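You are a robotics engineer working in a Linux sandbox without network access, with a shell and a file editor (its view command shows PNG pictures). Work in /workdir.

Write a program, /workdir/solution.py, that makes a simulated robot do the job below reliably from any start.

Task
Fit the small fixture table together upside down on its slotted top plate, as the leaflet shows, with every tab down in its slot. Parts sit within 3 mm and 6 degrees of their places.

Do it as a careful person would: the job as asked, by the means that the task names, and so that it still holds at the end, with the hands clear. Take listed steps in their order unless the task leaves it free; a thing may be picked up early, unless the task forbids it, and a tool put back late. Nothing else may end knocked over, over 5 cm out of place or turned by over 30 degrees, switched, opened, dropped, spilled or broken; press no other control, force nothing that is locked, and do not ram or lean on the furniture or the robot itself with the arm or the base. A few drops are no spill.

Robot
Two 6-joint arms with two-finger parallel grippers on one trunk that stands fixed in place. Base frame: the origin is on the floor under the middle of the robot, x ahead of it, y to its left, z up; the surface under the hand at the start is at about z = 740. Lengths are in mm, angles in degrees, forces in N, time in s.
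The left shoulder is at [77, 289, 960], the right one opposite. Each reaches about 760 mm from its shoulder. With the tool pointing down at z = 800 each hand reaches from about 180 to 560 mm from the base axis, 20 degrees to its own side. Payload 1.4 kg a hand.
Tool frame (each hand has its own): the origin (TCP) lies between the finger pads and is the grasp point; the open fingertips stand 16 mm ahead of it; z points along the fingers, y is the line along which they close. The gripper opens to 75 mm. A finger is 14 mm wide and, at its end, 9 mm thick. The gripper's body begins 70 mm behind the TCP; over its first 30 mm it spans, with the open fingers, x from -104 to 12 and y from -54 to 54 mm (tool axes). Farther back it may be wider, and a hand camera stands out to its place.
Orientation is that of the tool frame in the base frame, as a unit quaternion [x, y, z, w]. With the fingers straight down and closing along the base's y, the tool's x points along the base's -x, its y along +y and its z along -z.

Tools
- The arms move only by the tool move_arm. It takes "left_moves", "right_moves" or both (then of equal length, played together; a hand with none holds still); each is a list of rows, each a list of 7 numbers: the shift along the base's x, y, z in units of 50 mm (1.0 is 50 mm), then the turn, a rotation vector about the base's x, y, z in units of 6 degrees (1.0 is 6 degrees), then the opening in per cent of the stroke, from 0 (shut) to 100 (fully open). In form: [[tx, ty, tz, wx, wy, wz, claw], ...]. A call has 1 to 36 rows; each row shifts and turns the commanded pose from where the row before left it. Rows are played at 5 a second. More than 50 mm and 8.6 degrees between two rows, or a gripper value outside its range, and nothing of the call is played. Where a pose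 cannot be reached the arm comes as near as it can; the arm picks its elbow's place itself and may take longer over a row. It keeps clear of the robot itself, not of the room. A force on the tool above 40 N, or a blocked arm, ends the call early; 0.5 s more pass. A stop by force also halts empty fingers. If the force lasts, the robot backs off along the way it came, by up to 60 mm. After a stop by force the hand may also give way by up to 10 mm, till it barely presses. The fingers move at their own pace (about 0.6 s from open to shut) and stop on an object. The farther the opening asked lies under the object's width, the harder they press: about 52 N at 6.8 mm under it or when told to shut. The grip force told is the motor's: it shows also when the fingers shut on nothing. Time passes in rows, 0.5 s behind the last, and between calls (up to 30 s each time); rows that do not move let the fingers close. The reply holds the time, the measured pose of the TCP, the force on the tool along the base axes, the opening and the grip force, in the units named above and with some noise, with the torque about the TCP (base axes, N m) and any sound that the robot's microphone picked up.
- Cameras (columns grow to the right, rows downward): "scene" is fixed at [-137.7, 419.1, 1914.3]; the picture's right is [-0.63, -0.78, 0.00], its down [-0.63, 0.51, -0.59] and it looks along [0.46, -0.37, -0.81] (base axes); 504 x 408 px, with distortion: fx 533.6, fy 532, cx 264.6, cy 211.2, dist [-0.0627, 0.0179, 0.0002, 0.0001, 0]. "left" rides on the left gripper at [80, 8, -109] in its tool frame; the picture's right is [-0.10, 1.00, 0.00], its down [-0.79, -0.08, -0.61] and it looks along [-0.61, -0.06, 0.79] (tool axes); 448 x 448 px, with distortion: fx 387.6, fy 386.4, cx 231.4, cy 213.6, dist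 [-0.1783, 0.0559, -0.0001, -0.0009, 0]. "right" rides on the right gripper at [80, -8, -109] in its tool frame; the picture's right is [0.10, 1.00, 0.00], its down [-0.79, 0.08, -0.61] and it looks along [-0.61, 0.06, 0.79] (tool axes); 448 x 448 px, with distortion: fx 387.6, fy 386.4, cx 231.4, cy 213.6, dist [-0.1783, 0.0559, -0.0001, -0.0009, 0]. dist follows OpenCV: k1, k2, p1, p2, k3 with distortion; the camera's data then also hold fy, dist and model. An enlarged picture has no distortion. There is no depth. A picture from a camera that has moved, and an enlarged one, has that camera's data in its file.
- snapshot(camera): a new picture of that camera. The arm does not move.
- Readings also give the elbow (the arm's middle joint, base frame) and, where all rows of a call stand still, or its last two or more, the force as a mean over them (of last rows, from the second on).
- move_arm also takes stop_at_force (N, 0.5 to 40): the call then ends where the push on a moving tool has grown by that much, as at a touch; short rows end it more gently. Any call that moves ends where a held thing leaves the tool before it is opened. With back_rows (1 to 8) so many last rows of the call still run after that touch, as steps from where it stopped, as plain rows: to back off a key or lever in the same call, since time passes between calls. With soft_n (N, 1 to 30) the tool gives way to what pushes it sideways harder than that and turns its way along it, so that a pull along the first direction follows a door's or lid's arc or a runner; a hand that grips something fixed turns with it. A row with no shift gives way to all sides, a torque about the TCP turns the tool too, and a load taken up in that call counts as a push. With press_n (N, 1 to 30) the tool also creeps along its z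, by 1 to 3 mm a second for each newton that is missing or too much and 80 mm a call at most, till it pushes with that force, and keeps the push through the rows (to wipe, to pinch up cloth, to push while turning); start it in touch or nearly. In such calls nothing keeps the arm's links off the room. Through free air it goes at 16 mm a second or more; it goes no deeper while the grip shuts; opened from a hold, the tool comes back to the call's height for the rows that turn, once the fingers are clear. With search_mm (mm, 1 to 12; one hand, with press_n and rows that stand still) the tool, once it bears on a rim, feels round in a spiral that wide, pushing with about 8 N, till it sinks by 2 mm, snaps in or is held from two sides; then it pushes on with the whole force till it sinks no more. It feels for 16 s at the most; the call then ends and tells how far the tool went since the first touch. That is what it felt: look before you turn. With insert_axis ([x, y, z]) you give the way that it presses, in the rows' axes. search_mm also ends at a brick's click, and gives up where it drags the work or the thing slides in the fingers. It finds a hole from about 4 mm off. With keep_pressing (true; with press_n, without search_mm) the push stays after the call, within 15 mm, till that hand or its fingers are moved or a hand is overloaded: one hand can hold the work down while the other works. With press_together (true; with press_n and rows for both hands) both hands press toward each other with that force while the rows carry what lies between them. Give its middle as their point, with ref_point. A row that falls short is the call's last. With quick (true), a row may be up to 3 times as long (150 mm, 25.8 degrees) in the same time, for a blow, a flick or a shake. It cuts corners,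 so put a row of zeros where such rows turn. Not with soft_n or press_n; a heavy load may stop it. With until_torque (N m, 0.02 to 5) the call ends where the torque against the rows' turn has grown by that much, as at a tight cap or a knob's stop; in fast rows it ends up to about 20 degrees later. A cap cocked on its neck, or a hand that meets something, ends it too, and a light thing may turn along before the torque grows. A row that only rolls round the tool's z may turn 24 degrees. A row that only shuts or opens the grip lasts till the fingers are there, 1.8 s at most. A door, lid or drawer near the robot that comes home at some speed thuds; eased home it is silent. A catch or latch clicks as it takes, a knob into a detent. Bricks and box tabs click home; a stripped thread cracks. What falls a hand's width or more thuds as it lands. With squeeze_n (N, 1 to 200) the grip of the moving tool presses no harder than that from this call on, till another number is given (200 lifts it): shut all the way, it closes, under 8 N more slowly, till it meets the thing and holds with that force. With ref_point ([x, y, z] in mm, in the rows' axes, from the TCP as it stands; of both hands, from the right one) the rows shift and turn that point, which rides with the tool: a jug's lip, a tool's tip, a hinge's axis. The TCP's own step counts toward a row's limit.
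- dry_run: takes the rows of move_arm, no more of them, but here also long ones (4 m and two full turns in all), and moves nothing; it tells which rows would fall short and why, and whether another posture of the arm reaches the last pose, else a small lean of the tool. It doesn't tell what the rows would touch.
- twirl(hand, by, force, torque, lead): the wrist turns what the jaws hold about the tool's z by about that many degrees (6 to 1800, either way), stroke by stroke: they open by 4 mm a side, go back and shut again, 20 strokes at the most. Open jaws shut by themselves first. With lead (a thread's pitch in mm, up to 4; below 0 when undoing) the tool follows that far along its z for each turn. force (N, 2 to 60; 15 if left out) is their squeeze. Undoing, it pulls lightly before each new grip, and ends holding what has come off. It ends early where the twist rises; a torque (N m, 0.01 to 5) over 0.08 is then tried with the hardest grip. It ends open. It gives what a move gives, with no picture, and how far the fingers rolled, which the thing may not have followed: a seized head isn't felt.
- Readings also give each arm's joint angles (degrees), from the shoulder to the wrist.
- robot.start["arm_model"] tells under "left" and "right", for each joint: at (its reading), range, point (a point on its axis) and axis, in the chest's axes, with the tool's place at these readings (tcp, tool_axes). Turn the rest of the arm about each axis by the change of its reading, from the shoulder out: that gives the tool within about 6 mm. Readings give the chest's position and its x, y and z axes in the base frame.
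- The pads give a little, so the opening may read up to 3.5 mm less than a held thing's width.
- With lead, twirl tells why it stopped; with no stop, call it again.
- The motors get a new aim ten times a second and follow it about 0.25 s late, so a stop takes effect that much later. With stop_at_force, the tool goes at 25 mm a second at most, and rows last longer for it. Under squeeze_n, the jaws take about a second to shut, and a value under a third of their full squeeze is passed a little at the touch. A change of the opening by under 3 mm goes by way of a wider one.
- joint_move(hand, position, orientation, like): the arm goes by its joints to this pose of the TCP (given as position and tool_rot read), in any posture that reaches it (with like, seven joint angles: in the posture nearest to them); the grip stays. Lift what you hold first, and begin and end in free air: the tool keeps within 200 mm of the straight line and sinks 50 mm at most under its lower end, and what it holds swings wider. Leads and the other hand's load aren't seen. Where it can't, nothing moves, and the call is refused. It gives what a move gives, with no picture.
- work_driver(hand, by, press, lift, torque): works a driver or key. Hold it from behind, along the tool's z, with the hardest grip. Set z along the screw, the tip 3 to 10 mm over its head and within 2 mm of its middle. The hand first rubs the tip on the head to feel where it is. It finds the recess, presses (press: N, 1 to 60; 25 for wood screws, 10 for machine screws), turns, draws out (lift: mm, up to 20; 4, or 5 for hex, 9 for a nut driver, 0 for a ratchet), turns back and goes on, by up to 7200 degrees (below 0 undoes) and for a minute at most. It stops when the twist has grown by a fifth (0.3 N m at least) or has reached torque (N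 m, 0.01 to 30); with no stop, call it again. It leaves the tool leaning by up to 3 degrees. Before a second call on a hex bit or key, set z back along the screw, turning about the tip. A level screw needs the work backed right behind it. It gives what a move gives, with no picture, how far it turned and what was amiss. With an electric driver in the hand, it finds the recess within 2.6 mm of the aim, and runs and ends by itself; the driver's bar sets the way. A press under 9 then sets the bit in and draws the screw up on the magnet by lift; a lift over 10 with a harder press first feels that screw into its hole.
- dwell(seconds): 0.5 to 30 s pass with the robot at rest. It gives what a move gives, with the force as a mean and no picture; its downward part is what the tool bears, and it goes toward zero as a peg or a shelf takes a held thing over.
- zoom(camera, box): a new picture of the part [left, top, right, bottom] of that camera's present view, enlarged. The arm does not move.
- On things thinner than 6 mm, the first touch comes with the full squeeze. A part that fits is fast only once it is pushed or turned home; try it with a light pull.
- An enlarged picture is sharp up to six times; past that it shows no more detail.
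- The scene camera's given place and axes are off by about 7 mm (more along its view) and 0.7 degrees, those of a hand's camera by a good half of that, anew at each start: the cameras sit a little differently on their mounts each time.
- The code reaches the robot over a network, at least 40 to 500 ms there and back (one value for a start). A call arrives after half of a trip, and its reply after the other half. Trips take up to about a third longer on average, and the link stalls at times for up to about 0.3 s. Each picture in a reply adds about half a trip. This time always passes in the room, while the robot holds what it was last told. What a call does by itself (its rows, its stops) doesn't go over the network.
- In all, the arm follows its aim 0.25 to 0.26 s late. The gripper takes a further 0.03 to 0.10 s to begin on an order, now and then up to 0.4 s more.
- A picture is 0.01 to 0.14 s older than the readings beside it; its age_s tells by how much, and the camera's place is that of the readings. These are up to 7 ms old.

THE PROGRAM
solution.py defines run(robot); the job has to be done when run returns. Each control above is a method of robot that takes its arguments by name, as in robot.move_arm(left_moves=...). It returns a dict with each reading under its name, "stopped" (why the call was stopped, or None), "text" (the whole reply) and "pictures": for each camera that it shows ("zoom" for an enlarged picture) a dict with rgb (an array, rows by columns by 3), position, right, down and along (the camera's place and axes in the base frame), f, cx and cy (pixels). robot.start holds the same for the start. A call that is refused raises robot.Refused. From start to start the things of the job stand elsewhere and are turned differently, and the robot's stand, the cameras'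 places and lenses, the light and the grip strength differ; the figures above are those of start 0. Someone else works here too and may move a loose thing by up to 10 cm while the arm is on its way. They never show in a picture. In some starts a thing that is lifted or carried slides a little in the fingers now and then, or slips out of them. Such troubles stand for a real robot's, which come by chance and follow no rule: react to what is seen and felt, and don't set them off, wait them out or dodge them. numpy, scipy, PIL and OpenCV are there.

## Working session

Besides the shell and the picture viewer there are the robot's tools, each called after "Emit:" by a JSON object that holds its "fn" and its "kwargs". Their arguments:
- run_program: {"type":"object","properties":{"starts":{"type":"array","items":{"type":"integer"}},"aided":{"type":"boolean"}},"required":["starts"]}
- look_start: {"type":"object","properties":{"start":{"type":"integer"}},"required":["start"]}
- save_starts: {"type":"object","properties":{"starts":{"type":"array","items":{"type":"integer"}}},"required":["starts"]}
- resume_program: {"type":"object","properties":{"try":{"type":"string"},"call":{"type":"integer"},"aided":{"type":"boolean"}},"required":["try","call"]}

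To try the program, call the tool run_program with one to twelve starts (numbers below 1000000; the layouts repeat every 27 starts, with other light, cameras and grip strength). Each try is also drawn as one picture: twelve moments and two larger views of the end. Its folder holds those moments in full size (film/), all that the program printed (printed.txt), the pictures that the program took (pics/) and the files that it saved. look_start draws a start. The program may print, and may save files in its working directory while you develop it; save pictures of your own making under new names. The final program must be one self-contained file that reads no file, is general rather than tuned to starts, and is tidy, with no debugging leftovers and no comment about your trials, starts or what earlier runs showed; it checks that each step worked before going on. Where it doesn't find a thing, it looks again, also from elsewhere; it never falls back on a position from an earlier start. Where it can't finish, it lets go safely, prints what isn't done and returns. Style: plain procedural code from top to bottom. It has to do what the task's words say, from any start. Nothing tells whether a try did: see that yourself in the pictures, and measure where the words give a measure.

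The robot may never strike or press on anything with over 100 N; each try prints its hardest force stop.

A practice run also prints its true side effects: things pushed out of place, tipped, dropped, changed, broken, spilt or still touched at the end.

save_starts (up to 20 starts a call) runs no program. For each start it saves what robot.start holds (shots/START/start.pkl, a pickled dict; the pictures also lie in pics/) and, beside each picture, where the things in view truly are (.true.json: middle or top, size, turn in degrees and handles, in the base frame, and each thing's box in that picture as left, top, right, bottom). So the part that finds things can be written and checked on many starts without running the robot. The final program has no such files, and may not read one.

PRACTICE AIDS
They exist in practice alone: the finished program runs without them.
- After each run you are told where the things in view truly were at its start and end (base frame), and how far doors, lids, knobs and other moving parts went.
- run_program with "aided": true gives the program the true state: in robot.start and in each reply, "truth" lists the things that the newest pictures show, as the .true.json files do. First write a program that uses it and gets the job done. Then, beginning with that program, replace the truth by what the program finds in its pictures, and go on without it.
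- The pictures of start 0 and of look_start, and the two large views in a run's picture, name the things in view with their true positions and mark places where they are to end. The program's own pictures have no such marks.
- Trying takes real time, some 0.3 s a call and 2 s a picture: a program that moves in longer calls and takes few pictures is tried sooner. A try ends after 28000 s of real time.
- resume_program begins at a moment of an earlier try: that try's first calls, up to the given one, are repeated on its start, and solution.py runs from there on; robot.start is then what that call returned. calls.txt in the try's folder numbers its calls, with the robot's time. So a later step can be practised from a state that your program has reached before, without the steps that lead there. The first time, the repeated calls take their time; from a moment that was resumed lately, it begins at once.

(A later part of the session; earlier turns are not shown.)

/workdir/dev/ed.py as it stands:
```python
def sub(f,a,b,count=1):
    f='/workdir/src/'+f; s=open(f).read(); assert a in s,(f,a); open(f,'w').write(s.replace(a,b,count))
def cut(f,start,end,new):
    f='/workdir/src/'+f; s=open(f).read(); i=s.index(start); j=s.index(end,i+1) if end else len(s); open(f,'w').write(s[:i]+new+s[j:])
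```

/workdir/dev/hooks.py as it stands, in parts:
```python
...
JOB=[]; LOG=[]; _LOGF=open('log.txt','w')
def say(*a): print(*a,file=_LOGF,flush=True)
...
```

```bash
cd /workdir; cat /tmp/e.py | sed -n '70,200p'; ls src; wc -l src/*
```

```text
'''                cost += max(0, 15 - room) + 3 * max(0, 4 - clear) + 6 * job["failed"].count((kind, arm["side"], None))
                options.append((cost, arm, T, pose, width))''')
sub(F,'''    travel(job, arm, shift(0, 0, 45) @ T, width + 12)
''','''    job["failed"].append((kind, arm["side"], None))  # till it has worked
    travel(job, arm, shift(0, 0, 45) @ T, width + 12)
''')
sub(F,'''    job["margin"] = MARGIN
''','''    job["failed"], job["margin"] = job["failed"][:-1], MARGIN
''')
sub('10_base.py' if 'def off_stand' in open('src/10_base.py').read() else '30_motion.py','[(87, 0, -119), (0, 45, -30), (0, -45, -30)]','[(87, 0, -119), (0, 45, -30), (0, -45, -30), (-104, 0, -70)]')
sub('30_motion.py','How far the camera and the fingers are, at the tool pose T,','How far the hand is, at the tool pose T,')

# a close look at sheets in doubt
cut('25_find.py','def sort_sheets','def place_sheet','''def sort_sheets(sheets, kinds, known, missed):
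    """Gives these kinds to the sheets that suit them best. Returns each such sheet, its kind, and that kind's lead.

    A sheet is more likely of a kind that is known to stand there, and less likely where one was missed."""
    scores = np.zeros((len(sheets), len(SHEETS)))
    for (i, sheet), (j, kind) in itertools.product(enumerate(sheets), enumerate(SHEETS)):
        score, T = sheet[kind]
        gone = any(gap([place], [box_of(kind, T)]) < 8 for _, place in missed)
        stood = any(part["kind"] == kind and np.linalg.norm(part["pose"][:3, 3] - T[:3, 3]) < 15 for part in known)
        scores[i, j] = score + 0.3 * stood - 0.15 * gone
    columns = [list(SHEETS).index(kind) for kind in kinds]
    return [(sheets[i], kinds[j], scores[i, columns[j]] - np.delete(scores[i], columns[j]).max())
            for i, j in zip(*linear_sum_assignment(-scores[:, columns])) if scores[i, columns[j]] > 0.2]


''')
sub('40_survey.py','def take_stock','''def look_closer(job, sheet, kind, boxes):
    """Scores a sheet anew from close by, where it can be seen so; the differences between the kinds count double."""
    pose = sheet[kind][1]
    arm = nearer_arm(job, pose[:3, 3])
    view = view_of(arm, kind, face(pose, shift(0, 0, 0, bearing(arm, pose[:3, 3])), kind), (0,))
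    if view is not None:
        take_turn(job, arm)
        travel(job, arm, view, WIDE_OPEN)
        pic = look(job, arm)
        T, profile = strip_profile(pic, pose, boxes)
        if T is not None:
            scores = sheet_scores(profile)[:, 150:331]
            NOTE(job, "closer", pic, inv(pic["camera"]) @ T, top_model(kind), kind, pose[:2, 3], 100 * np.array([sheet[k][0] for k in SHEETS]), 100 * scores.max(1))
            for other, row in zip(SHEETS, scores):
                sheet[other] = (3 * row.max() - 2 * scores.max(), T @ shift(row.argmax() - 90, 0, 0))


def tell_sheets(job, sheets, boxes):
    """The kinds and poses of the loose ones among these sheets; those in doubt are looked at from close by."""
    kinds, looked = [kind for kind in SHEETS for _ in free_seats(job, kind)], set()
    while True:
        found = sort_sheets(sheets, kinds, job["loose"], job["missed"])
        doubtful = [(sheet, kind) for sheet, kind, lead in found if lead < 0.055 and id(sheet) not in looked]
        if not doubtful:
            return [(kind, sheet[kind][1]) for sheet, kind, lead in found if lead > -0.15]
        look_closer(job, *doubtful[0], boxes)
        looked.add(id(doubtful[0][0]))


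def take_stock''')
sub('40_survey.py','count double','count threefold')
sub('40_survey.py','''    sheets = [sheet for sheet in find_sheets(pics, [box_of("leg", T) for T in legs] + seated)
              if may_be_loose(job, *sheet["cross rib"], seated)]
    kinds = [kind for kind in SHEETS for _ in free_seats(job, kind)]
    found = [("leg", T) for T in legs[:len(free_seats(job, "leg"))]]
    found += sort_sheets(sheets, kinds, job["loose"], job["missed"])
''','''    boxes = [box_of("leg", T) for T in legs] + seated
    sheets = [sheet for sheet in find_sheets(pics, boxes) if may_be_loose(job, *sheet["cross rib"], seated)]
    found = [("leg", T) for T in legs[:len(free_seats(job, "leg"))]] + tell_sheets(job, sheets, boxes)
''')
cut('60_pick.py','def go_to_view','def find_in_seat','''def view_of(arm, kind, pose, headings):
    """A tool pose from which the hand's camera sees the whole top of a part at this pose, or None."""
    back, up = (35, 75) if kind == "leg" else (SHEETS[kind]["length"] / 2 - 12, 95)
    pose = level(pose, pose[2, 3])
    for farther, tilt in ((0, 10), (30, 16), (65, 22), (100, 28), (-20, 3), (-45, 0)):
        views = [pose @ shift(0, 0, 0, heading) @ tool_pose(-back - farther, 0, up, 0, tilt) for heading in headings]
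        T = max(views, key=lambda view: slack(arm, joints_for(arm, view)))
        if at_ease(arm, T):
            return T
    return within_reach(arm, pose @ tool_pose(-back, 0, up, 0, 18))


def go_to_view(job, arm, kind, pose, headings):
    T = view_of(arm, kind, pose, headings)
    if T is None:
        raise Mishap(f"the {arm['side']} arm can't get a view of a {kind}")
    travel(job, arm, T, WIDE_OPEN)


''')
10_base.py
20_vision.py
25_find.py
27_lying.py
30_motion.py
40_survey.py
50_plan.py
60_pick.py
70_fit.py
75_fallen.py
80_run.py
   244 src/10_base.py
   206 src/20_vision.py
   261 src/25_find.py
    75 src/27_lying.py
   192 src/30_motion.py
   199 src/40_survey.py
   165 src/50_plan.py
   150 src/60_pick.py
   236 src/70_fit.py
   294 src/75_fallen.py
   180 src/80_run.py
  2202 total
```

```bash
cd /workdir; cp -r src old/src_059b; grep -n "How far the camera and the fingers" src/*; grep -n "def off_stand" -A12 src/*; (echo "exec(open('dev/ed.py').read())"; sed -n '80,$p' /tmp/e.py | sed "1s/30_motion/10_base/") > /tmp/e2.py; head -3 /tmp/e2.py
```

```text
src/10_base.py:226:    """How far the camera and the fingers are, at the tool pose T, from the room that the robot keeps for its stand."""
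src/10_base.py:225:def off_stand(T):
src/10_base.py-226-    """How far the camera and the fingers are, at the tool pose T, from the room that the robot keeps for its stand."""
src/10_base.py-227-    x, y, z = carry(T, [(87, 0, -119), (0, 45, -30), (0, -45, -30), (-104, 0, -70)]).T
src/10_base.py-228-    return np.max([x - STAND[0], np.abs(y) - STAND[1], z - STAND[2]], 0).min()
src/10_base.py-229-
src/10_base.py-230-
src/10_base.py-231-def slack(arm, q):
src/10_base.py-232-    """How far the arm is from its limits (degrees or mm): the joints' ends, a stretched elbow, the robot itself."""
src/10_base.py-233-    if q is None:
src/10_base.py-234-        return -99.0
src/10_base.py-235-    low = np.maximum(arm["range"][:, 0], [-180, -180, 25, -180, -180, -180])
src/10_base.py-236-    T, points, _ = forward(arm, q)
src/10_base.py-237-    shoulder = np.linalg.norm(carry(T, [90, 0, -120]) - points[1]) - 74
exec(open('dev/ed.py').read())
sub('10_base.py','How far the camera and the fingers are, at the tool pose T,','How far the hand is, at the tool pose T,')
```

```bash
cd /workdir; python3 /tmp/e2.py && python3 dev/final.py /tmp/final.py; cat src/40_survey.py
```

```text
unused top: {'run'}
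shadow in turn {'x'}
shadow in shift {'x', 'y'}
shadow in tool_pose {'x', 'tilt', 'y'}
shadow in off_stand {'x', 'y'}
shadow in project {'x', 'y'}
shadow in gripper_mask {'x', 'y'}
shadow in rectangle {'x', 'y'}
shadow in plate_model {'x', 'y'}
shadow in top_model {'x'}
shadow in refine {'x'}
shadow in lay_flat {'x', 'y'}
shadow in plate_pattern {'x', 'y'}
shadow in leg_guesses {'x', 'y'}
shadow in sheet_scores {'x'}
shadow in fan_pose {'tilt'}
shadow in fan_views {'tilt'}
shadow in calibrate {'x'}
shadow in study_plate {'tilt'}
shadow in seats_of {'x', 'y'}
shadow in grip_pose {'tilt'}
shadow in best_move {'tilt'}
shadow in view_of {'tilt'}
shadow in slide_in {'x', 'y'}
shadow in is_caught {'x', 'y'}
shadow in drop_into_cell {'x', 'y'}
shadow in on_tips {'tilt'}
shadow in pinches {'tilt'}
shadow in best_touch {'x', 'tilt'}
2210 lines


# ---------------------------------------------------------------- looking round
def within_reach(arm, T):
    """The tool pose T, drawn towards the arm as far as need be."""
    back = shift(0, 0, 0, bearing(arm, T[:3, 3]))[:3, 0]
    for distance in range(0, 300, 15):
        if at_ease(arm, shift(*(-distance * back)) @ T):
            return shift(*(-distance * back)) @ T
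    return None


def fan_views(job, arm, second):
    """Pictures of the bench round an arm; the second round looks from other places, nearer and farther too."""
    take_turn(job, arm)
    views = [(heading, 165, 990, -2) for heading in (-50, -25, 0, 20) if second]
    views += [(heading, 160, 1040, 11) for heading in (20, 0, -20, -40, -60)]
    views += [(heading, 320, 1040, 14) for heading in (-30, -10, 10)]
    views += [(heading, 430, 1000, 18) for heading in (0, -20, -40) if second]
    aside, pics = 10 * second - 5 * (job["surveys"] % 2 == 0), []
    for heading, radius, z, tilt in views:
        q = inverse(arm, fan_pose(arm, heading + aside, radius, z, tilt))
        travel(job, arm, true_pose(arm, q), WIDE_OPEN if second else 0.0)
        pics.append(look(job, arm))
    return pics


def sight_plate(job, arm, pic):
    """Notes where a picture shows the plate, if it does."""
    seen = find_plate(pic)
    if seen is None:
        return False
    if job["plate"] is None:
        job["plate"] = level(pic["camera"] @ seen, BENCH + PLATE[2])
    if (pic["camera"] @ seen)[:3, 0] @ job["plate"][:3, 0] < 0:
        seen = seen @ shift(0, 0, 0, 180)
    arm["sights"].append((pic["joints"], joint_load(arm, pic["joints"]), seen))
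    return True


def forget_sights(job):
    """Has the next survey find the plate anew, as long as it is bare."""
    for arm in job["arms"] if not job["fitted"] else []:
        arm["sights"] = []


def calibrate(job):
    """Fits the plate's place and both arms' errors to all sights of the plate."""
    def misses(x):
        plate, out = shift(x[0], x[1], BENCH + PLATE[2], x[2]), [x[3:]]
        for arm, errors in zip(job["arms"], x[3:].reshape(2, -1) * ERROR_SPREAD):
            mount = arm["mount"] @ turn(errors[16:])
            if arm["tips"] is not None:
                tips = carry(inv(mount), FINGERTIPS)
                out.append(np.ravel(tips[:, :2] / tips[:, 2:] - arm["tips"]) / 0.002)
            for q, load, seen in arm["sights"]:
                camera = model_pose(arm, q, load, errors) @ mount
                spread = np.array([0.5, 0.5, 0.7, 0.25, 0.25, 0.15]) * max(1, np.linalg.norm(seen[:3, 3]) / 280) ** 2
                out.append(twist(inv(plate) @ camera @ seen) / spread)
        return np.concatenate(out)
    first = np.r_[job["plate"][:2, 3], yaw_of(job["plate"]),
                  np.ravel([arm["errors"] / ERROR_SPREAD for arm in job["arms"]])]
    x = least_squares(misses, first, method="lm", max_nfev=200).x
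    if np.abs(misses(x)).max() > 5:
        forget_sights(job)
        raise Mishap("the sights of the plate don't agree")
    job["plate"] = shift(x[0], x[1], BENCH + PLATE[2], x[2])
    for arm, errors in zip(job["arms"], x[3:].reshape(2, -1) * ERROR_SPREAD):
        arm["errors"] = errors


def study_plate(job, arm):
    """Looks at the plate from several sides, to learn the arm's errors."""
    take_turn(job, arm)
    pics = []
    for heading, back, z, tilt in ((0, 80, 920, 10), (0, 130, 885, 35), (-65, 50, 885, 12), (-30, 40, 885, 28),
                                   (30, 40, 885, 28), (65, 50, 885, 12)):
        middle = job["plate"][:3, 3]
        T = within_reach(arm, shift(*middle[:2], 0, bearing(arm, middle) + heading) @ tool_pose(-back, 0, z, 0, tilt))
        if T is not None:
            travel(job, arm, T, WIDE_OPEN)
            pics.append(look(job, arm))
            if sight_plate(job, arm, pics[-1]) and len(arm["sights"]) < 4:
                calibrate(job)
    if len(pics) > 2:
        arm["tips"] = find_fingertips(arm, pics)
    calibrate(job)


def bare_spots(job, pics):
    """Places on the bench around which some picture shows nothing but the bench's own colour."""
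    step = 8
    cells = np.mgrid[150:720:step, -640:640:step].transpose(1, 2, 0)
    points = np.dstack([cells, np.full(cells.shape[:2], BENCH)])
    around = np.abs(carry(inv(job["plate"]), points)[..., :2]) - np.array(PLATE[:2]) / 2
    around = (around.max(2) > 12) & (around.max(2) < 60)
    bare = np.zeros(cells.shape[:2], bool)
    for side in HANDS:
        views = []
        for pic in [pic for pic in pics if pic["side"] == side]:
            pixels = project(pic, carry(inv(pic["camera"]), points))
            red, green, blue = (np.log(sample(colour, pixels)) for colour in pic["colours"])
            views.append((np.dstack([red - green, blue - green, green / 7]), in_sight(pic, pixels)))
        known = np.vstack([tints[seen & around] for tints, seen in views] + [np.zeros((0, 3))])
        for tints, seen in views if len(known) else []:
            bare |= seen & (np.abs(tints - np.median(known, 0)) < 0.045).all(2)
    disc = cv2.getStructuringElement(cv2.MORPH_ELLIPSE, (11, 11))
    bare = cv2.erode(bare.astype(np.uint8), disc, borderValue=0) > 0
    return cells[::3, ::3][bare[::3, ::3]].astype(float)


def off_plate(job, T):
    return (np.abs(carry(inv(job["plate"]), T[:3, 3])[:2]) > np.array(PLATE[:2]) / 2 + 12).any()


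def may_be_loose(job, score, T, seated):
    """Whether a sheet seen at T can be a loose one: it stands off the plate, or plainly on a free part of it."""
    if off_plate(job, T):
        return True
    return bool(job["missed"]) and score > 0.38 and gap(carry(T, part_points("cross rib")), seated) > 15


def lacking(job):
    """The kinds of which fewer parts are known than the table needs."""
    return [kind for kind in KINDS
            if sum(part["kind"] == kind for part in job["fitted"] + job["loose"]) < len(seats_of(kind))]


def look_closer(job, sheet, kind, boxes):
    """Scores a sheet anew from close by, where it can be seen so; the differences between the kinds count threefold."""
    pose = sheet[kind][1]
    arm = nearer_arm(job, pose[:3, 3])
    view = view_of(arm, kind, face(pose, shift(0, 0, 0, bearing(arm, pose[:3, 3])), kind), (0,))
    if view is not None:
        take_turn(job, arm)
        travel(job, arm, view, WIDE_OPEN)
        pic = look(job, arm)
        T, profile = strip_profile(pic, pose, boxes)
        if T is not None:
            scores = sheet_scores(profile)[:, 150:331]
            NOTE(job, "closer", pic, inv(pic["camera"]) @ T, top_model(kind), kind, pose[:2, 3], 100 * np.array([sheet[k][0] for k in SHEETS]), 100 * scores.max(1))
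            for other, row in zip(SHEETS, scores):
                sheet[other] = (3 * row.max() - 2 * scores.max(), T @ shift(row.argmax() - 90, 0, 0))


def tell_sheets(job, sheets, boxes):
    """The kinds and poses of the loose ones among these sheets; those in doubt are looked at from close by."""
    kinds, looked = [kind for kind in SHEETS for _ in free_seats(job, kind)], set()
    while True:
        found = sort_sheets(sheets, kinds, job["loose"], job["missed"])
        doubtful = [(sheet, kind) for sheet, kind, lead in found if lead < 0.055 and id(sheet) not in looked]
        if not doubtful:
            return [(kind, sheet[kind][1]) for sheet, kind, lead in found if lead > -0.15]
        look_closer(job, *doubtful[0], boxes)
        looked.add(id(doubtful[0][0]))


def take_stock(job, pics):
    """Lists the loose parts that these pictures show, the grooves of the racks and the bare places."""
    legs = [T for T in find_legs(pics) if off_plate(job, T)]
    legs.sort(key=lambda T: sum(np.linalg.norm(T[:3, 3] - place) < 20 for _, place in job["missed"]))
    seated = [box_of(part["kind"], job["plate"] @ part["seat"]) for part in job["fitted"] + job["loose"]
              if part["seat"] is not None]
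    boxes = [box_of("leg", T) for T in legs] + seated
    sheets = [sheet for sheet in find_sheets(pics, boxes) if may_be_loose(job, *sheet["cross rib"], seated)]
    found = [("leg", T) for T in legs[:len(free_seats(job, "leg"))]] + tell_sheets(job, sheets, boxes)
    job["missed"] += [(part["kind"], part["pose"][:3, 3]) for part in job["loose"] if part["seat"] is None
                      and all(np.linalg.norm(part["pose"][:3, 3] - T[:3, 3]) > 20 for _, T in found)]
    job["loose"] = [part for part in job["loose"] if part["seat"] is not None]
    job["loose"] += [dict(kind=kind, pose=T, seat=None, onward=False) for kind, T in found]
    job["grooves"] = job["grooves"] or [T for kind, T in found if kind != "leg"]
    job["bare"] = bare_spots(job, pics)


def survey(job):
    """Finds the plate and the loose parts, and on the first time the arms' errors."""
    pics = []
    job["surveys"] += 1
    for second in (False, True):
        for arm in sorted(job["arms"], key=lambda arm: arm["parked"]):
            views = fan_views(job, arm, second)
            pics += views
            if len(arm["sights"]) < 5:
                for pic in views:
                    sight_plate(job, arm, pic)
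                if job["plate"] is not None:
                    calibrate(job)
                    study_plate(job, arm)
        if all(len(arm["sights"]) >= 5 for arm in job["arms"]):
            for pic in pics:
                arm = job["arms"][HANDS.index(pic["side"])]
                pic["camera"] = true_pose(arm, pic["joints"]) @ true_mount(arm)
            take_stock(job, pics)
            if second or not lacking(job):
                return
    raise Mishap("the plate was not found")


def see_plate(job, arm, pic):
    """Sets the plate, with what stands in it, where a picture shows it; False if it doesn't show it well."""
    eye, plate = pic["camera"][:3, 3], level(job["plate"], BENCH + PLATE[2])
    boxes = [box_of(part["kind"], plate @ part["seat"]) for part in job["fitted"]] + loose_boxes(job)
    if arm["held"]:
        boxes.append(box_of(arm["held"]["kind"], pic["camera"] @ arm["held"]["seen"]))
    model = moved(plate, PLATE_MODEL)
    rows = [model[unblocked(model[:, :3], eye, boxes, 2.5)]]
    for i, part in enumerate(job["fitted"]):
        if part["kind"] != "leg":
            top = moved(plate @ part["seat"], top_model(part["kind"], 6))
            steep = eye[2] - top[:, 2] > 0.14 * np.linalg.norm(eye - top[:, :3], axis=1)
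            rows.append(top[steep & unblocked(top[:, :3], eye, boxes[:i] + boxes[i + 1:], -0.3)
                            & unblocked(top[:, :3] + [0, 0, 3], eye, boxes, 2)])
    pivot = shift(*(pic["camera"] @ inv(true_mount(arm)))[:2, 3], BENCH + 25)
    model, prior = moved(inv(pivot), np.vstack(rows)), inv(pic["camera"]) @ pivot
    model = model[in_sight(pic, project(pic, carry(prior, model[:, :3])), -60)]
    for reach, turned, least in ((5, 0, 45), (20, 6, 70)):
        if len(model) < least:
            break
        spans = [span(reach, 1 + reach // 20)] * 2 + [span(2, 2), [0], [0], span(turned, 1.5)]
        seen, share, count, doubt = refine(pic, search(pic, prior, model[::2], spans), model, prior,
                                           [reach, reach, 1.3, 0.25, 0.25, 0.5 + turned])
        NOTE(job, "plate" + "?" * (not (share > 0.6 and count > least and doubt[:3].max() < 1.1)), pic, seen, model, "%.2f %d" % (share, count), twist(inv(prior) @ seen), doubt[:3])
        if share > 0.6 and count > least and doubt[:3].max() < 1.1:
            job["plate"] = pic["camera"] @ seen @ inv(pivot) @ plate
            return True
    return False
```

```bash
cd /workdir; cat src/80_run.py; cat dev/x_full.py dev/mk.sh
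```

```text
# ---------------------------------------------------------------- the job
def deliver(job, arm, seat, goal):
    """Brings the held part into a seat, or without one to a resting place, and lets go."""
    move = arm["held"]["move"]
    if seat is None:
        set_down(job, arm, goal)
    else:
        fit_in(job, arm, seat, goal)
    job["loose"].append(dict(move["part"], pose=level(where(job, arm) @ in_hand(arm), goal[2, 3]), seat=seat,
                             onward=move["onward"], side=arm["side"]))
    let_go(job, arm)


def carry_out(job, move):
    arm, job["move"] = move["arm"], move
    NOTE(job, "MOVE", None, None, None, move["part"]["kind"], arm["side"], move["grip"], move["source"][:2, 3], move["goal"][:2, 3], "seat" * (move["seat"] is not None), "onward" * move["onward"])
    take_turn(job, arm)
    inspect(job, arm, move["part"], move["source"])
    pick(job, arm, move)
    deliver(job, arm, move["seat"], move["goal"])
    job["move"] = None


def is_down(job, part, pose):
    """Whether a part that is seen at this pose, if at all, is all the way down in its seat."""
    kind, seat = part["kind"], job["plate"] @ part["seat"]
    return pose is not None and height_of(kind, offset_of(kind, pose, face(seat, pose, kind))) < 2.5


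def check_seat(job, part):
    """Looks whether a part that stands in its seat is all the way down, and fits it anew if it isn't."""
    arm, kind, seat = job["arms"][HANDS.index(part["side"])], part["kind"], part["seat"]
    take_turn(job, arm)
    inspect(job, arm, part, face(job["plate"] @ seat, part["pose"], kind))
    if is_down(job, part, part["pose"]):
        strike_off(job, part)
        job["fitted"].append(part)
        return
    move = best_move(job, part, stances(job, part, part["pose"], 0), stances(job, part, job["plate"] @ seat, 0))
    if move["cost"] == np.inf or move["blockers"]:
        raise Mishap(f"a {kind} stands high in its seat and can't be gripped")
    carry_out(job, dict(move, seat=seat))


def missing(job):
    """The kinds of the parts that are still to be fitted, in their order."""
    fitted = [part["kind"] for part in job["fitted"]]
    return [kind for kind in KINDS for _ in range(len(seats_of(kind)) - fitted.count(kind))]


def check_all(job):
    """Looks over the whole table; parts that aren't seen to be down count as loose again."""
    doubtful = list(job["fitted"])
    for arm, heading in itertools.product(sorted(job["arms"], key=lambda arm: arm["parked"]), (0, -35, 35)):
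        middle = job["plate"][:3, 3]
        T = within_reach(arm, shift(*middle[:2], 0, bearing(arm, middle) + heading) @ tool_pose(-70, 0, 955, 0, 5))
        if doubtful and T is not None:
            take_turn(job, arm)
            travel(job, arm, T, WIDE_OPEN)
            pic = look(job, arm)
            if see_plate(job, arm, pic):
                doubtful = [part for part in doubtful
                            if not is_down(job, part, find_in_seat(job, pic, part["kind"], part["seat"]))]
                NOTE(job, "CHECK", None, None, None, len(doubtful))
    job["fitted"] = [part for part in job["fitted"] if all(part is not other for other in doubtful)]
    job["loose"] += doubtful


def put_back(job, arm):
    """Stands the held part on a resting place: a leg where it came from, if that is one, else on the handiest."""
    move = arm["held"]["move"]
    part, goal = move["part"], move["part"]["pose"]
    if part["kind"] != "leg" or part["seat"] is not None:
        places = sorted(resting_places(job, part), key=lambda pose: np.linalg.norm(pose[:3, 3] - goal[:3, 3]))
        goal = handiest([stance(job, arm, part, pose, move["grip"], 0) for pose in places[:12]])
    arm["held"]["move"] = dict(move, onward=False)
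    if goal is None:
        deliver(job, arm, move["seat"], move["goal"])
    else:
        deliver(job, arm, None, goal)


def recover(job):
    """Gets the hands empty after a mishap, and notes what has to be looked for or done in another way."""
    move, job["move"], job["stale"], slipped = job["move"], None, True, None
    for arm in sorted(job["arms"], key=lambda arm: bool(arm["held"])):
        if arm["held"] and not holds(job, arm, arm["held"]["width"]):
            job["missed"].append((arm["held"]["kind"], where(job, arm)[:3, 3]))
            arm["held"], slipped = None, arm
        if not arm["held"] and not arm["parked"]:
            let_go(job, arm)
        elif arm["held"]:
            take_turn(job, arm)
            if arm["held"]["move"]:
                put_back(job, arm)
            else:
                lay_down(job, arm)
    if move and slipped:  # it may still stand where it was taken or where it was to go
        away = [np.linalg.norm(where(job, slipped)[:2, 3] - move[end][:2, 3]) for end in ("source", "goal")]
        arrived = dict(pose=move["goal"], seat=move["seat"], onward=move["onward"], side=slipped["side"])
        part = dict(move["part"], **arrived) if away[1] < away[0] else move["part"]
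        inspect(job, slipped, part, part["pose"])
        job["loose"].append(part)
        job["stale"] = False
    elif move:
        job["failed"].append((move["part"]["kind"], move["arm"]["side"], move["grip"]))


def take_step(job):
    """Does the next thing that the job needs."""
    if job["stale"]:
        look_for_fallen(job, SHEETS)
        survey(job)
        job["stale"] = False
        look_for_fallen(job, KINDS)
    kind = missing(job)[0]
    standing = [part for part in job["loose"]
                if part["kind"] == kind and part["seat"] is not None and not part["onward"]]
    if standing:
        check_seat(job, standing[0])
    else:
        carry_out(job, next_move(job, kind))


def withdraw(job):
    """Lowers what a hand still holds till it rests, lets go, and takes both hands away."""
    for arm in sorted(job["arms"], key=lambda arm: not arm["held"]):
        if arm["held"] and holds(job, arm, arm["held"]["width"]):
            T = where(job, arm)
            for drop in range(10, int((T @ in_hand(arm) @ foot_of(arm["held"]["kind"]))[2, 3] - BENCH) + 20, 10):
                steer(job, arm, [(aim_for(arm, shift(0, 0, -drop) @ T), 3)])
                if where(job, arm)[2, 3] > T[2, 3] - drop + 15:
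                    break
        if arm["opening"] == 0:
            let_go(job, arm)
        park(job, arm)


def new_job(robot):
    """All that is known of the job; poses are in the base frame, seats in the plate's."""
    return dict(robot=robot, reply=robot.start, arms=[make_arm(robot.start, side) for side in HANDS],
                plate=None,  # the plate's pose
                loose=[], fitted=[],  # the parts
                grooves=[], bare=[],  # where sheets and legs can be set down
                missed=[], failed=[],  # where parts were lost, and the grips that failed
                berth=11,  # how closely the hand may pass a loose leg
                margin=MARGIN,  # and other things, when it takes a part that lies
                move=None,  # the move under way
                stale=True, surveys=0)  # whether a survey is due, and how many there were


def work(job):
    setbacks, troubled, checked = [], False, False
    for _ in range(90):
        try:
            if troubled:
                recover(job)
                troubled = False
            if setbacks.count(len(job["fitted"])) > 6:
                break
            if missing(job):
                take_step(job)
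            elif not checked:
                check_all(job)
                checked = True
            else:
                break
        except (Mishap, ValueError, job["robot"].Refused) as mishap:
            print(f"{job['reply']['t']:.0f} s: {mishap}")
            NOTE(job, "MISHAP", None, None, None, mishap)
            setbacks, troubled = setbacks + [len(job["fitted"])], True
            if setbacks.count(len(job["fitted"])) > 9:
                break
    try:
        withdraw(job)
    except (Mishap, job["robot"].Refused) as mishap:
        print(f"The hands could not be taken away: {mishap}")
    print("Not fitted: " + ", ".join(missing(job)) if missing(job) else "The table is put together.")
def run(robot):
    job=new_job(Counting(robot))
    try: work(job)
    finally:
        save(job); dump()
cat /workdir/src/[1-8]*.py /workdir/dev/hooks.py /tmp/x.py > /workdir/solution.py
```

```bash
cd /workdir; cat dev/hooks.py; cat dev/summ.py; cat src/30_motion.py
```

```text
# ======== dev hooks
import pickle,time
np.set_printoptions(precision=2,suppress=True,linewidth=170)
JOB=[]; LOG=[]; _LOGF=open('log.txt','w')
def say(*a): print(*a,file=_LOGF,flush=True)
def things(r):
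    th=r.get('truth') or []; return th['things'] if isinstance(th,dict) else th
_look=look
def look(job,arm):
    JOB[:]=[job]; pic=_look(job,arm); pic['side']=arm['side']; pic['n']=len(LOG); pic['t']=job['reply']['t']; pic['opening']=opening_now(job,arm)
    LOG.append(dict({k:v for k,v in pic.items() if k not in('colours','slopes','hidden')},errors=arm['errors'].copy(),held=arm['held'] and dict(arm['held'])))
    return pic
def save(job,name='state'):
    pickle.dump({k:v for k,v in job.items() if k not in('robot','reply','pics')},open(name+'.pkl','wb'))
def dump(): pickle.dump(LOG,open('log.pkl','wb'))
def load(robot,f):
    job=pickle.load(open(f,'rb')); job.update(robot=robot,reply=robot.start); return job
def NOTE(job,tag,pic,T,model,*a):
    job=job or JOB[0]
    say('%6.1f'%job['reply']['t'],tag,('#%d'%pic['n'] if pic else ''),*[np.round(x,1) if isinstance(x,np.ndarray) else x for x in a])
    if pic is not None: LOG[pic['n']].setdefault('marks',[]).append((tag,project(pic,carry(T,model[:,:3]))))
NCALL=[0]
class Counting:
    def __init__(s,r): s.r=r; s.start=r.start; s.Refused=r.Refused
    def __getattr__(s,k):
        def f(**o): NCALL[0]+=1; return getattr(s.r,k)(**o)
        return f
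_carry_out=carry_out
def carry_out(job,move):
    os.makedirs('states',exist_ok=True); save(job,'states/%d'%NCALL[0]); say('---- call',NCALL[0]); return _carry_out(job,move)
import os
import re,glob,sys,numpy as np
T={'long rib':52.45,'long apron':52.45,'short apron':24.05,'cross rib':57.35,'leg':0}
full=len(sys.argv)>2
for f in sorted(glob.glob(sys.argv[1]+'/log.txt')):
    moves=[];chk=[]
    for l in open(f):
        if 'MOVE' in l:
            m=re.search(r'MOVE\s+(.*?) (left|right) \((\d+), ([\d.]+)\)',l); moves.append(dict(k=m[1],tag=m[2][0].upper()+m[3]+'o'*(m[4]!='0.0')+'*'*('seat' not in l or 'onward' in l),z=[],t=l.split()[0],x=[]))
        elif 'SEEN' in l:
            v=np.array(re.findall(r'\[([^\]]*)\]',l)[0].split(),float); moves[-1]['z'].append(v[2]+T[moves[-1]['k']]*abs(np.sin(np.radians(v[4]))))
        elif 'MISHAP' in l and moves: moves[-1]['x'].append('!'+('slip' if 'left the tool' in l else l.split('MISHAP')[1].strip()))
        elif 'SLID' in l: moves[-1]['x'].append('SLID')
        elif 'CHECK' in l: chk.append(l.split()[-1])
    out=[]
    for m in moves:
        z=m['z'][::2]
        if len(z)>1 or m['x'] or full: out.append('%s %s@%s %s %s'%(m['k'],m['tag'],m['t'],','.join('%.1f'%a for a in z),' '.join(m['x'])))
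    print(f.split('/')[1],len(moves),'moves; check',','.join(chk),*['\n    '+o for o in out])


# ---------------------------------------------------------------- room for the hand
@lru_cache
def hand_points(opening):
    """Points on the fingers, the gripper's body and the camera, in the tool's frame."""
    points = [grid((-104, 12), (-54, 54), (-62, -62), step=12), grid((72, 102), (-21, 21), (-134, -104), step=10),
              grid((12, 72), (-8, 8), (-112, -112), step=12)]
    for z in np.linspace(FINGER[0, 0], FINGER[-1, 0], 20):
        back, front, thick = (np.interp(z, FINGER[:, 0], FINGER[:, i]) for i in (1, 2, 3))
        finger = grid((back, front), (opening / 2, opening / 2 + thick), (z, z))
        points += [finger, finger * [1, -1, 1]]
    return np.vstack(points)


def part_points(kind):
    """Points on a part, in its own frame."""
    if kind == "leg":
        return grid((-LEG / 2, LEG / 2), (-LEG / 2, LEG / 2), (-LEG_HIGH, 0), step=16)
    return grid((-SHEETS[kind]["length"] / 2, SHEETS[kind]["length"] / 2), (0, 0), (-BODY - TAB, 0), step=10)


def gap(points, boxes):
    """The least distance from the points to the boxes."""
    return min([np.linalg.norm(np.maximum(np.abs(carry(inv(T), points)) - half, 0), axis=1).min()
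                for T, half in boxes] + [np.inf])


def in_hand(arm):
    """The held part's pose in the tool's frame."""
    return true_mount(arm) @ arm["held"]["seen"]


def way_up(arm, T, points):
    """Joint angles from the tool pose T straight up, till these points are above all things or the reach ends."""
    way, rise = [], TRAVEL_HEIGHT - carry(T, points)[:, 2].min()
    for height in np.linspace(0, rise, int(rise // 25) + 2) if rise > 0 else [0]:
        q = joints_for(arm, shift(0, 0, height) @ T)
        if way and (slack(arm, q) < 0 or height > 55 and (q[2] < BENT - 8 or q[3] > 83)):
            break
        way.append(q)
    return way


def lifted(arm, q, points):
    """The joint angles q with the shoulder raised till these points are above all things."""
    q = q.copy()
    while carry(true_pose(arm, q), points)[:, 2].min() < TRAVEL_HEIGHT - 2 and q[1] > -30:
        q[1], q[3] = q[1] - 1, max(q[3], min(q[3] + 1, 82))
    return q


# ---------------------------------------------------------------- moving
def play(job, arm, rows):
    """Plays rows of [shift in mm, turn in degrees] with the arm's present opening."""
    claw, shortfalls = min(100.0, 100 * arm["opening"] / WIDE_OPEN), 0
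    rows = [[*map(float, np.array(row) / [50, 50, 50, 6, 6, 6]), float(claw)] for row in rows]
    while rows:
        reply = job["reply"] = job["robot"].move_arm(**{arm["side"] + "_moves": rows[:36]})
        short = re.search(r"\(row (\d+): .*short by", reply["text"])  # such a row ends its call
        shortfalls += bool(short)
        if short: NOTE(job, "SHORT", None, None, None, reply["text"][short.start():short.end() + 25], len(rows), joints_now(job, arm))
        if reply["stopped"] or shortfalls > 2:
            arm["aim"] = joints_now(job, arm)
            raise Mishap(f"the {arm['side']} arm was stopped: {reply['stopped'] or 'out of reach'}")
        rows = rows[int(short[1]) if short else 36:]


def joints_now(job, arm):
    q = inverse(arm, read_pose(job["reply"], arm["side"]))
    return np.array(job["reply"][arm["side"] + "_joint angles"])[JOINTS] if q is None else q


def where(job, arm):
    """The tool's true pose now."""
    return true_pose(arm, joints_now(job, arm))


def opening_now(job, arm):
    return job["reply"][arm["side"] + "_gripper_width"]


def step_between(A, B):
    return np.r_[B[:3, 3] - A[:3, 3], twist(B @ inv(A))[3:]]


def steer(job, arm, keys, rest=0, speed=40):
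    """Takes the joints' aim through the keys: joint angles, each with the least number of rows to spend on it."""
    rows, last = [], forward(arm, arm["aim"])[0]
    for q, count in keys:
        start = arm["aim"]
        count = max(count, int(abs(min(q[2], BENT) - min(start[2], BENT)) / 1.3))
        while True:
            poses = [last] + [forward(arm, start + (q - start) * (i + 1) / count)[0] for i in range(count)]
            steps = np.array([step_between(A, B) for A, B in zip(poses, poses[1:])])
            if (np.linalg.norm(steps.reshape(-1, 2, 3), axis=2) <= [speed, 8.4]).all():
                break
            count += 1
        rows += list(steps)
        arm["aim"], last = q, poses[-1]
    play(job, arm, rows + [np.zeros(6)] * rest)


def loaded(arm, q, force=(0, 0, 0), at=(0, 0, 0), torque=(0, 0, 0)):
    """The aim at which the soft joints rest at q, carry the held part and push with a force at a point of it."""
    T, points, axes = forward(arm, q)
    part, mass = (T @ in_hand(arm), MASS[arm["held"]["kind"]]) if arm["held"] else (T, 0.0)
    torques = axes @ torque
    for point, push in (((0, 0, -18), (0, 0, 9.81 * mass)), (at, force)):
        torques = torques + np.cross(axes, (carry(part, point) - points) / 1000) @ push
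    return q + np.degrees(torques / STIFFNESS)


def aim_for(arm, T, **push):
    q = joints_for(arm, T)
    if slack(arm, q) < -3:
        raise Mishap(f"a pose is out of the {arm['side']} arm's reach")
    return loaded(arm, q, **push)


def settle(job, arm, T, gain=0.6):
    """Learns from an arm that rests in free air how far its aim has to lead for the tool to be at T."""
    arm["aim"] = arm["aim"] - gain * (joints_for(arm, T) - joints_now(job, arm))


def travel(job, arm, T, opening=None):
    """Up, across above all things, and straight down to the tool pose T; the fingers take a new opening up there."""
    opening = arm["opening"] if opening is None else opening
    points = hand_points(max(opening, opening_now(job, arm)))[::3]
    if arm["held"]:
        points = np.vstack([points, carry(in_hand(arm), part_points(arm["held"]["kind"]))])
    aim_for(arm, T)
    up, down = way_up(arm, where(job, arm), points), way_up(arm, T, points)[::-1]
    up[0] = joints_now(job, arm)
    count = int(np.abs(down[0] - up[-1]).max() // 7) + 2
    across = [lifted(arm, q, points) for q in np.linspace(up[-1], down[0], count)]
    keys = [(loaded(arm, q), 1) for q in up[1:] + across + down]
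    if arm["held"]:
        keys[0], keys[-1] = (keys[0][0], 3), (keys[-1][0], 3)
    if opening != arm["opening"] and len(up) > 1:
        steer(job, arm, keys[:len(up)])
        keys = keys[len(up):]
    arm["opening"] = opening
    steer(job, arm, keys, rest=1 if down[-1][2] > BENT else 6)
    if np.abs(step_between(T, where(job, arm)) / [1, 1, 1, .4, .4, .4]).max() > 12: NOTE(job, "LAG", None, None, None, step_between(T, where(job, arm)))
    if (np.abs(step_between(T, where(job, arm))) > np.repeat([35, 12], 3)).any():
        arm["aim"] = joints_now(job, arm)
        raise Mishap(f"the {arm['side']} arm did not get to its place")
    settle(job, arm, T)


def set_claw(job, arm, opening):
    arm["opening"] = opening
    play(job, arm, [np.zeros(6)])


def outward(arm):
    return 1 if arm["side"] == "left" else -1


def nearer_arm(job, place):
    return min(job["arms"], key=lambda arm: np.linalg.norm(place[:2] - arm["points"][0][:2]))


def fan_pose(arm, heading, radius, z, tilt):
    """A tool pose at this distance from the arm's base, facing away from it; the heading counts outward."""
    return shift(*arm["points"][0][:2], 0, outward(arm) * heading) @ tool_pose(radius, 0, z, 0, tilt)


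def park(job, arm):
    if not arm["parked"]:
        travel(job, arm, fan_pose(arm, 40, 260, 980, 0))
    arm["parked"] = True


def take_turn(job, arm):
    """Gets the other arm out of this one's way."""
    for other in job["arms"]:
        if other is not arm:
            park(job, other)
    arm["parked"] = False


def look(job, arm):
    """A picture from the hand, with the joints' readings and the camera's pose by the arm's model."""
    pic = job["robot"].snapshot(camera=arm["side"])["pictures"][arm["side"]]
    prepare(pic, arm, opening_now(job, arm))
    pic["side"], pic["joints"] = arm["side"], inverse(arm, camera_pose(pic) @ inv(arm["mount"]))
    if pic["joints"] is None:
        pic["joints"] = joints_now(job, arm)
    pic["camera"] = true_pose(arm, pic["joints"]) @ true_mount(arm)
    return pic
```

```bash
cd /workdir; cat > /tmp/e3.py <<'EOF'
exec(open('dev/ed.py').read())
sub('80_run.py','''        except (Mishap, ValueError, job["robot"].Refused) as mishap:
''','''        except Exception as mishap:  # also a refused call, or a fit that came to nothing
''')
sub('80_run.py','''    except (Mishap, job["robot"].Refused) as mishap:
''','''    except Exception as mishap:
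''')
EOF
python3 /tmp/e3.py; python3 - <<'EOF'
s=open('/workdir/dev/hooks.py').read()
s=s.replace("    job=job or JOB[0]\n","    job=job or JOB[0]\n    if tag=='MISHAP' and not isinstance(a[0],Mishap):\n        import traceback; say('TRACE',traceback.format_exc()[-900:])\n")
open('/workdir/dev/hooks.py','w').write(s)
EOF
cp dev/x_full.py /tmp/x.py; sh dev/mk.sh; python3 -m py_compile solution.py && echo ok
```

```text
ok
```

Emit:
{"fn": "run_program", "kwargs": {"starts": [256,263,264,265]}}

```text
start 256: the program ran to its end; ended at 1051 s after 492 calls; force stops 0; side effects: none; picture: runs/060_start256/film.png
truly, at the start (base frame, mm): long rib middle [454.0, 407.0, 767.0], turned 0.0 degrees; long rib middle [454.0, 361.0, 767.0], turned 0.0 degrees; cross rib middle [494.0, -25.0, 767.0], turned 0.0 degrees; cross rib middle [494.0, -65.0, 767.0], turned 0.0 degrees; cross rib middle [494.0, -105.0, 767.0], turned 0.0 degrees; cross rib middle [494.0, -145.0, 767.0], turned 0.0 degrees; long apron middle [454.0, 499.0, 767.0], turned 0.0 degrees; long apron middle [454.0, 453.0, 767.0], turned 0.0 degrees; short apron middle [494.0, -185.0, 767.0], turned 0.0 degrees; short apron middle [494.0, -225.0, 767.0], turned 0.0 degrees; square leg middle [347.0, -67.0, 785.0], turned -82.0 degrees; square leg middle [370.0, -186.0, 785.0], turned -151.0 degrees; square leg middle [366.0, -5.0, 785.0], turned -179.0 degrees; square leg middle [277.0, 107.0, 785.0], turned 83.0 degrees; drive roll middle [359.0, -475.0, 746.0], turned -90.0 degrees; drive roll middle [359.0, -555.0, 746.0], turned -90.0 degrees
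truly, at the end (base frame, mm): long rib middle [478.0, 160.0, 761.0], turned -90.0 degrees; long rib middle [400.0, 160.0, 761.0], turned -90.0 degrees; cross rib middle [439.0, 239.0, 761.0], turned 0.0 degrees; cross rib middle [439.0, 186.0, 761.0], turned 0.0 degrees; cross rib middle [439.0, 134.0, 761.0], turned 0.0 degrees; cross rib middle [439.0, 82.0, 761.0], turned 0.0 degrees; long apron middle [515.0, 160.0, 761.0], turned -90.0 degrees; long apron middle [363.0, 160.0, 761.0], turned -90.0 degrees; short apron middle [439.0, 276.0, 761.0], turned 0.0 degrees; short apron middle [439.0, 44.0, 761.0], turned 0.0 degrees; square leg middle [497.0, 257.0, 791.0], turned 0.0 degrees; square leg middle [381.0, 62.0, 791.0], turned -90.0 degrees; square leg middle [497.0, 62.0, 791.0], turned 180.0 degrees; square leg middle [382.0, 257.0, 791.0], turned 90.0 degrees; drive roll middle [359.0, -475.0, 746.0], turned -90.0 degrees; drive roll middle [359.0, -555.0, 746.0], turned -90.0 degrees
The table is put together.

start 263: the program ran to its end; ended at 928 s after 441 calls; force stops 0; side effects: none; picture: runs/060_start263/film.png
truly, at the start (base frame, mm): long rib middle [454.0, 307.0, 767.0], turned 0.0 degrees; long rib middle [454.0, 261.0, 767.0], turned 0.0 degrees; cross rib middle [494.0, -125.0, 767.0], turned 0.0 degrees; cross rib middle [494.0, -165.0, 767.0], turned 0.0 degrees; cross rib middle [494.0, -205.0, 767.0], turned 0.0 degrees; cross rib middle [494.0, -245.0, 767.0], turned 0.0 degrees; long apron middle [454.0, 399.0, 767.0], turned 0.0 degrees; long apron middle [454.0, 353.0, 767.0], turned 0.0 degrees; short apron middle [494.0, -285.0, 767.0], turned 0.0 degrees; short apron middle [494.0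, -325.0, 767.0], turned 0.0 degrees; square leg middle [348.0, -172.0, 785.0], turned 145.0 degrees; square leg middle [341.0, -262.0, 785.0], turned -42.0 degrees; square leg middle [311.0, -26.0, 785.0], turned 113.0 degrees; square leg middle [273.0, -322.0, 785.0], turned -93.0 degrees; drive roll middle [359.0, -575.0, 746.0], turned -90.0 degrees; pressure arm middle [446.0, -600.0, 754.0], turned -86.0 degrees
truly, at the end (base frame, mm): long rib middle [478.0, 60.0, 761.0], turned -90.0 degrees; long rib middle [401.0, 60.0, 761.0], turned -90.0 degrees; cross rib middle [439.0, 86.0, 761.0], turned 0.0 degrees; cross rib middle [439.0, -19.0, 761.0], turned 0.0 degrees; cross rib middle [439.0, 34.0, 761.0], turned 0.0 degrees; cross rib middle [439.0, 138.0, 761.0], turned 0.0 degrees; long apron middle [363.0, 60.0, 761.0], turned -90.0 degrees; long apron middle [515.0, 60.0, 761.0], turned -90.0 degrees; short apron middle [439.0, -56.0, 761.0], turned 0.0 degrees; short apron middle [439.0, 176.0, 761.0], turned 0.0 degrees; square leg middle [497.0, 157.0, 791.0], turned -180.0 degrees; square leg middle [381.0, -38.0, 791.0], turned -90.0 degrees; square leg middle [381.0, 157.0, 791.0], turned -180.0 degrees; square leg middle [496.0, -37.0, 791.0], turned 0.0 degrees; drive roll middle [359.0, -575.0, 746.0], turned -90.0 degrees; drive roll middle [359.0, -655.0, 746.0], turned -90.0 degrees
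The table is put together.

start 264: the program ran to its end; ended at 1017 s after 433 calls; force stops 0; side effects: none; picture: runs/060_start264/film.png
truly, at the start (base frame, mm): long rib middle [454.0, 257.0, 767.0], turned 0.0 degrees; long rib middle [454.0, 211.0, 767.0], turned 0.0 degrees; cross rib middle [494.0, -175.0, 767.0], turned 0.0 degrees; cross rib middle [494.0, -215.0, 767.0], turned 0.0 degrees; cross rib middle [494.0, -255.0, 767.0], turned 0.0 degrees; cross rib middle [494.0, -295.0, 767.0], turned 0.0 degrees; long apron middle [454.0, 349.0, 767.0], turned 0.0 degrees; long apron middle [454.0, 303.0, 767.0], turned 0.0 degrees; short apron middle [494.0, -335.0, 767.0], turned 0.0 degrees; short apron middle [494.0, -375.0, 767.0], turned 0.0 degrees; square leg middle [572.0, -34.0, 785.0], turned -35.0 degrees; square leg middle [335.0, -260.0, 785.0], turned -54.0 degrees; square leg middle [314.0, -180.0, 785.0], turned -27.0 degrees; square leg middle [531.0, -428.0, 785.0], turned -77.0 degrees; drive roll middle [359.0, -625.0, 746.0], turned -90.0 degrees; pressure arm middle [446.0, -650.0, 754.0], turned -86.0 degrees
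truly, at the end (base frame, mm): long rib middle [400.0, 10.0, 761.0], turned -90.0 degrees; long rib middle [477.0, 10.0, 761.0], turned -90.0 degrees; cross rib middle [439.0, -69.0, 761.0], turned 0.0 degrees; cross rib middle [439.0, 36.0, 761.0], turned 0.0 degrees; cross rib middle [439.0, -16.0, 761.0], turned 0.0 degrees; cross rib middle [439.0, 88.0, 761.0], turned 0.0 degrees; long apron middle [515.0, 10.0, 761.0], turned -90.0 degrees; long apron middle [363.0, 10.0, 761.0], turned -90.0 degrees; short apron middle [439.0, -106.0, 761.0], turned 0.0 degrees; short apron middle [439.0, 126.0, 761.0], turned 0.0 degrees; square leg middle [496.0, 107.0, 791.0], turned 0.0 degrees; square leg middle [382.0, 108.0, 791.0], turned 0.0 degrees; square leg middle [381.0, -88.0, 791.0], turned -90.0 degrees; square leg middle [496.0, -88.0, 791.0], turned -90.0 degrees; drive roll middle [359.0, -625.0, 746.0], turned -90.0 degrees; pressure arm middle [446.0, -650.0, 754.0], turned -86.0 degrees
The table is put together.

start 265: the program ran to its end; ended at 1144 s after 447 calls; force stops 0; side effects: none; picture: runs/060_start265/film.png
truly, at the start (base frame, mm): long rib middle [504.0, 357.0, 767.0], turned 0.0 degrees; long rib middle [504.0, 311.0, 767.0], turned 0.0 degrees; cross rib middle [544.0, -75.0, 767.0], turned 0.0 degrees; cross rib middle [544.0, -115.0, 767.0], turned 0.0 degrees; cross rib middle [544.0, -155.0, 767.0], turned 0.0 degrees; cross rib middle [544.0, -195.0, 767.0], turned 0.0 degrees; long apron middle [504.0, 449.0, 767.0], turned 0.0 degrees; long apron middle [504.0, 403.0, 767.0], turned 0.0 degrees; short apron middle [544.0, -235.0, 767.0], turned 0.0 degrees; short apron middle [544.0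, -275.0, 767.0], turned 0.0 degrees; square leg middle [614.0, -13.0, 785.0], turned -76.0 degrees; square leg middle [354.0, -194.0, 785.0], turned 26.0 degrees; square leg middle [439.0, -332.0, 785.0], turned 141.0 degrees; square leg middle [321.0, 17.0, 785.0], turned -70.0 degrees; drive roll middle [409.0, -525.0, 746.0], turned -90.0 degrees; drive roll middle [409.0, -605.0, 746.0], turned -90.0 degrees
truly, at the end (base frame, mm): long rib middle [451.0, 110.0, 761.0], turned -90.0 degrees; long rib middle [528.0, 110.0, 761.0], turned -90.0 degrees; cross rib middle [489.0, 188.0, 761.0], turned 0.0 degrees; cross rib middle [489.0, 136.0, 761.0], turned 0.0 degrees; cross rib middle [489.0, 84.0, 761.0], turned 0.0 degrees; cross rib middle [489.0, 32.0, 761.0], turned 0.0 degrees; long apron middle [413.0, 110.0, 761.0], turned -90.0 degrees; long apron middle [565.0, 110.0, 761.0], turned -90.0 degrees; short apron middle [489.0, 226.0, 761.0], turned 0.0 degrees; short apron middle [489.0, -6.0, 761.0], turned 0.0 degrees; square leg middle [547.0, 207.0, 791.0], turned 0.0 degrees; square leg middle [547.0, 12.0, 791.0], turned 90.0 degrees; square leg middle [431.0, 12.0, 791.0], turned -180.0 degrees; square leg middle [431.0, 207.0, 791.0], turned 0.0 degrees; drive roll middle [409.0, -525.0, 746.0], turned -90.0 degrees; drive roll middle [409.0, -605.0, 746.0], turned -90.0 degrees
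The table is put together.
```

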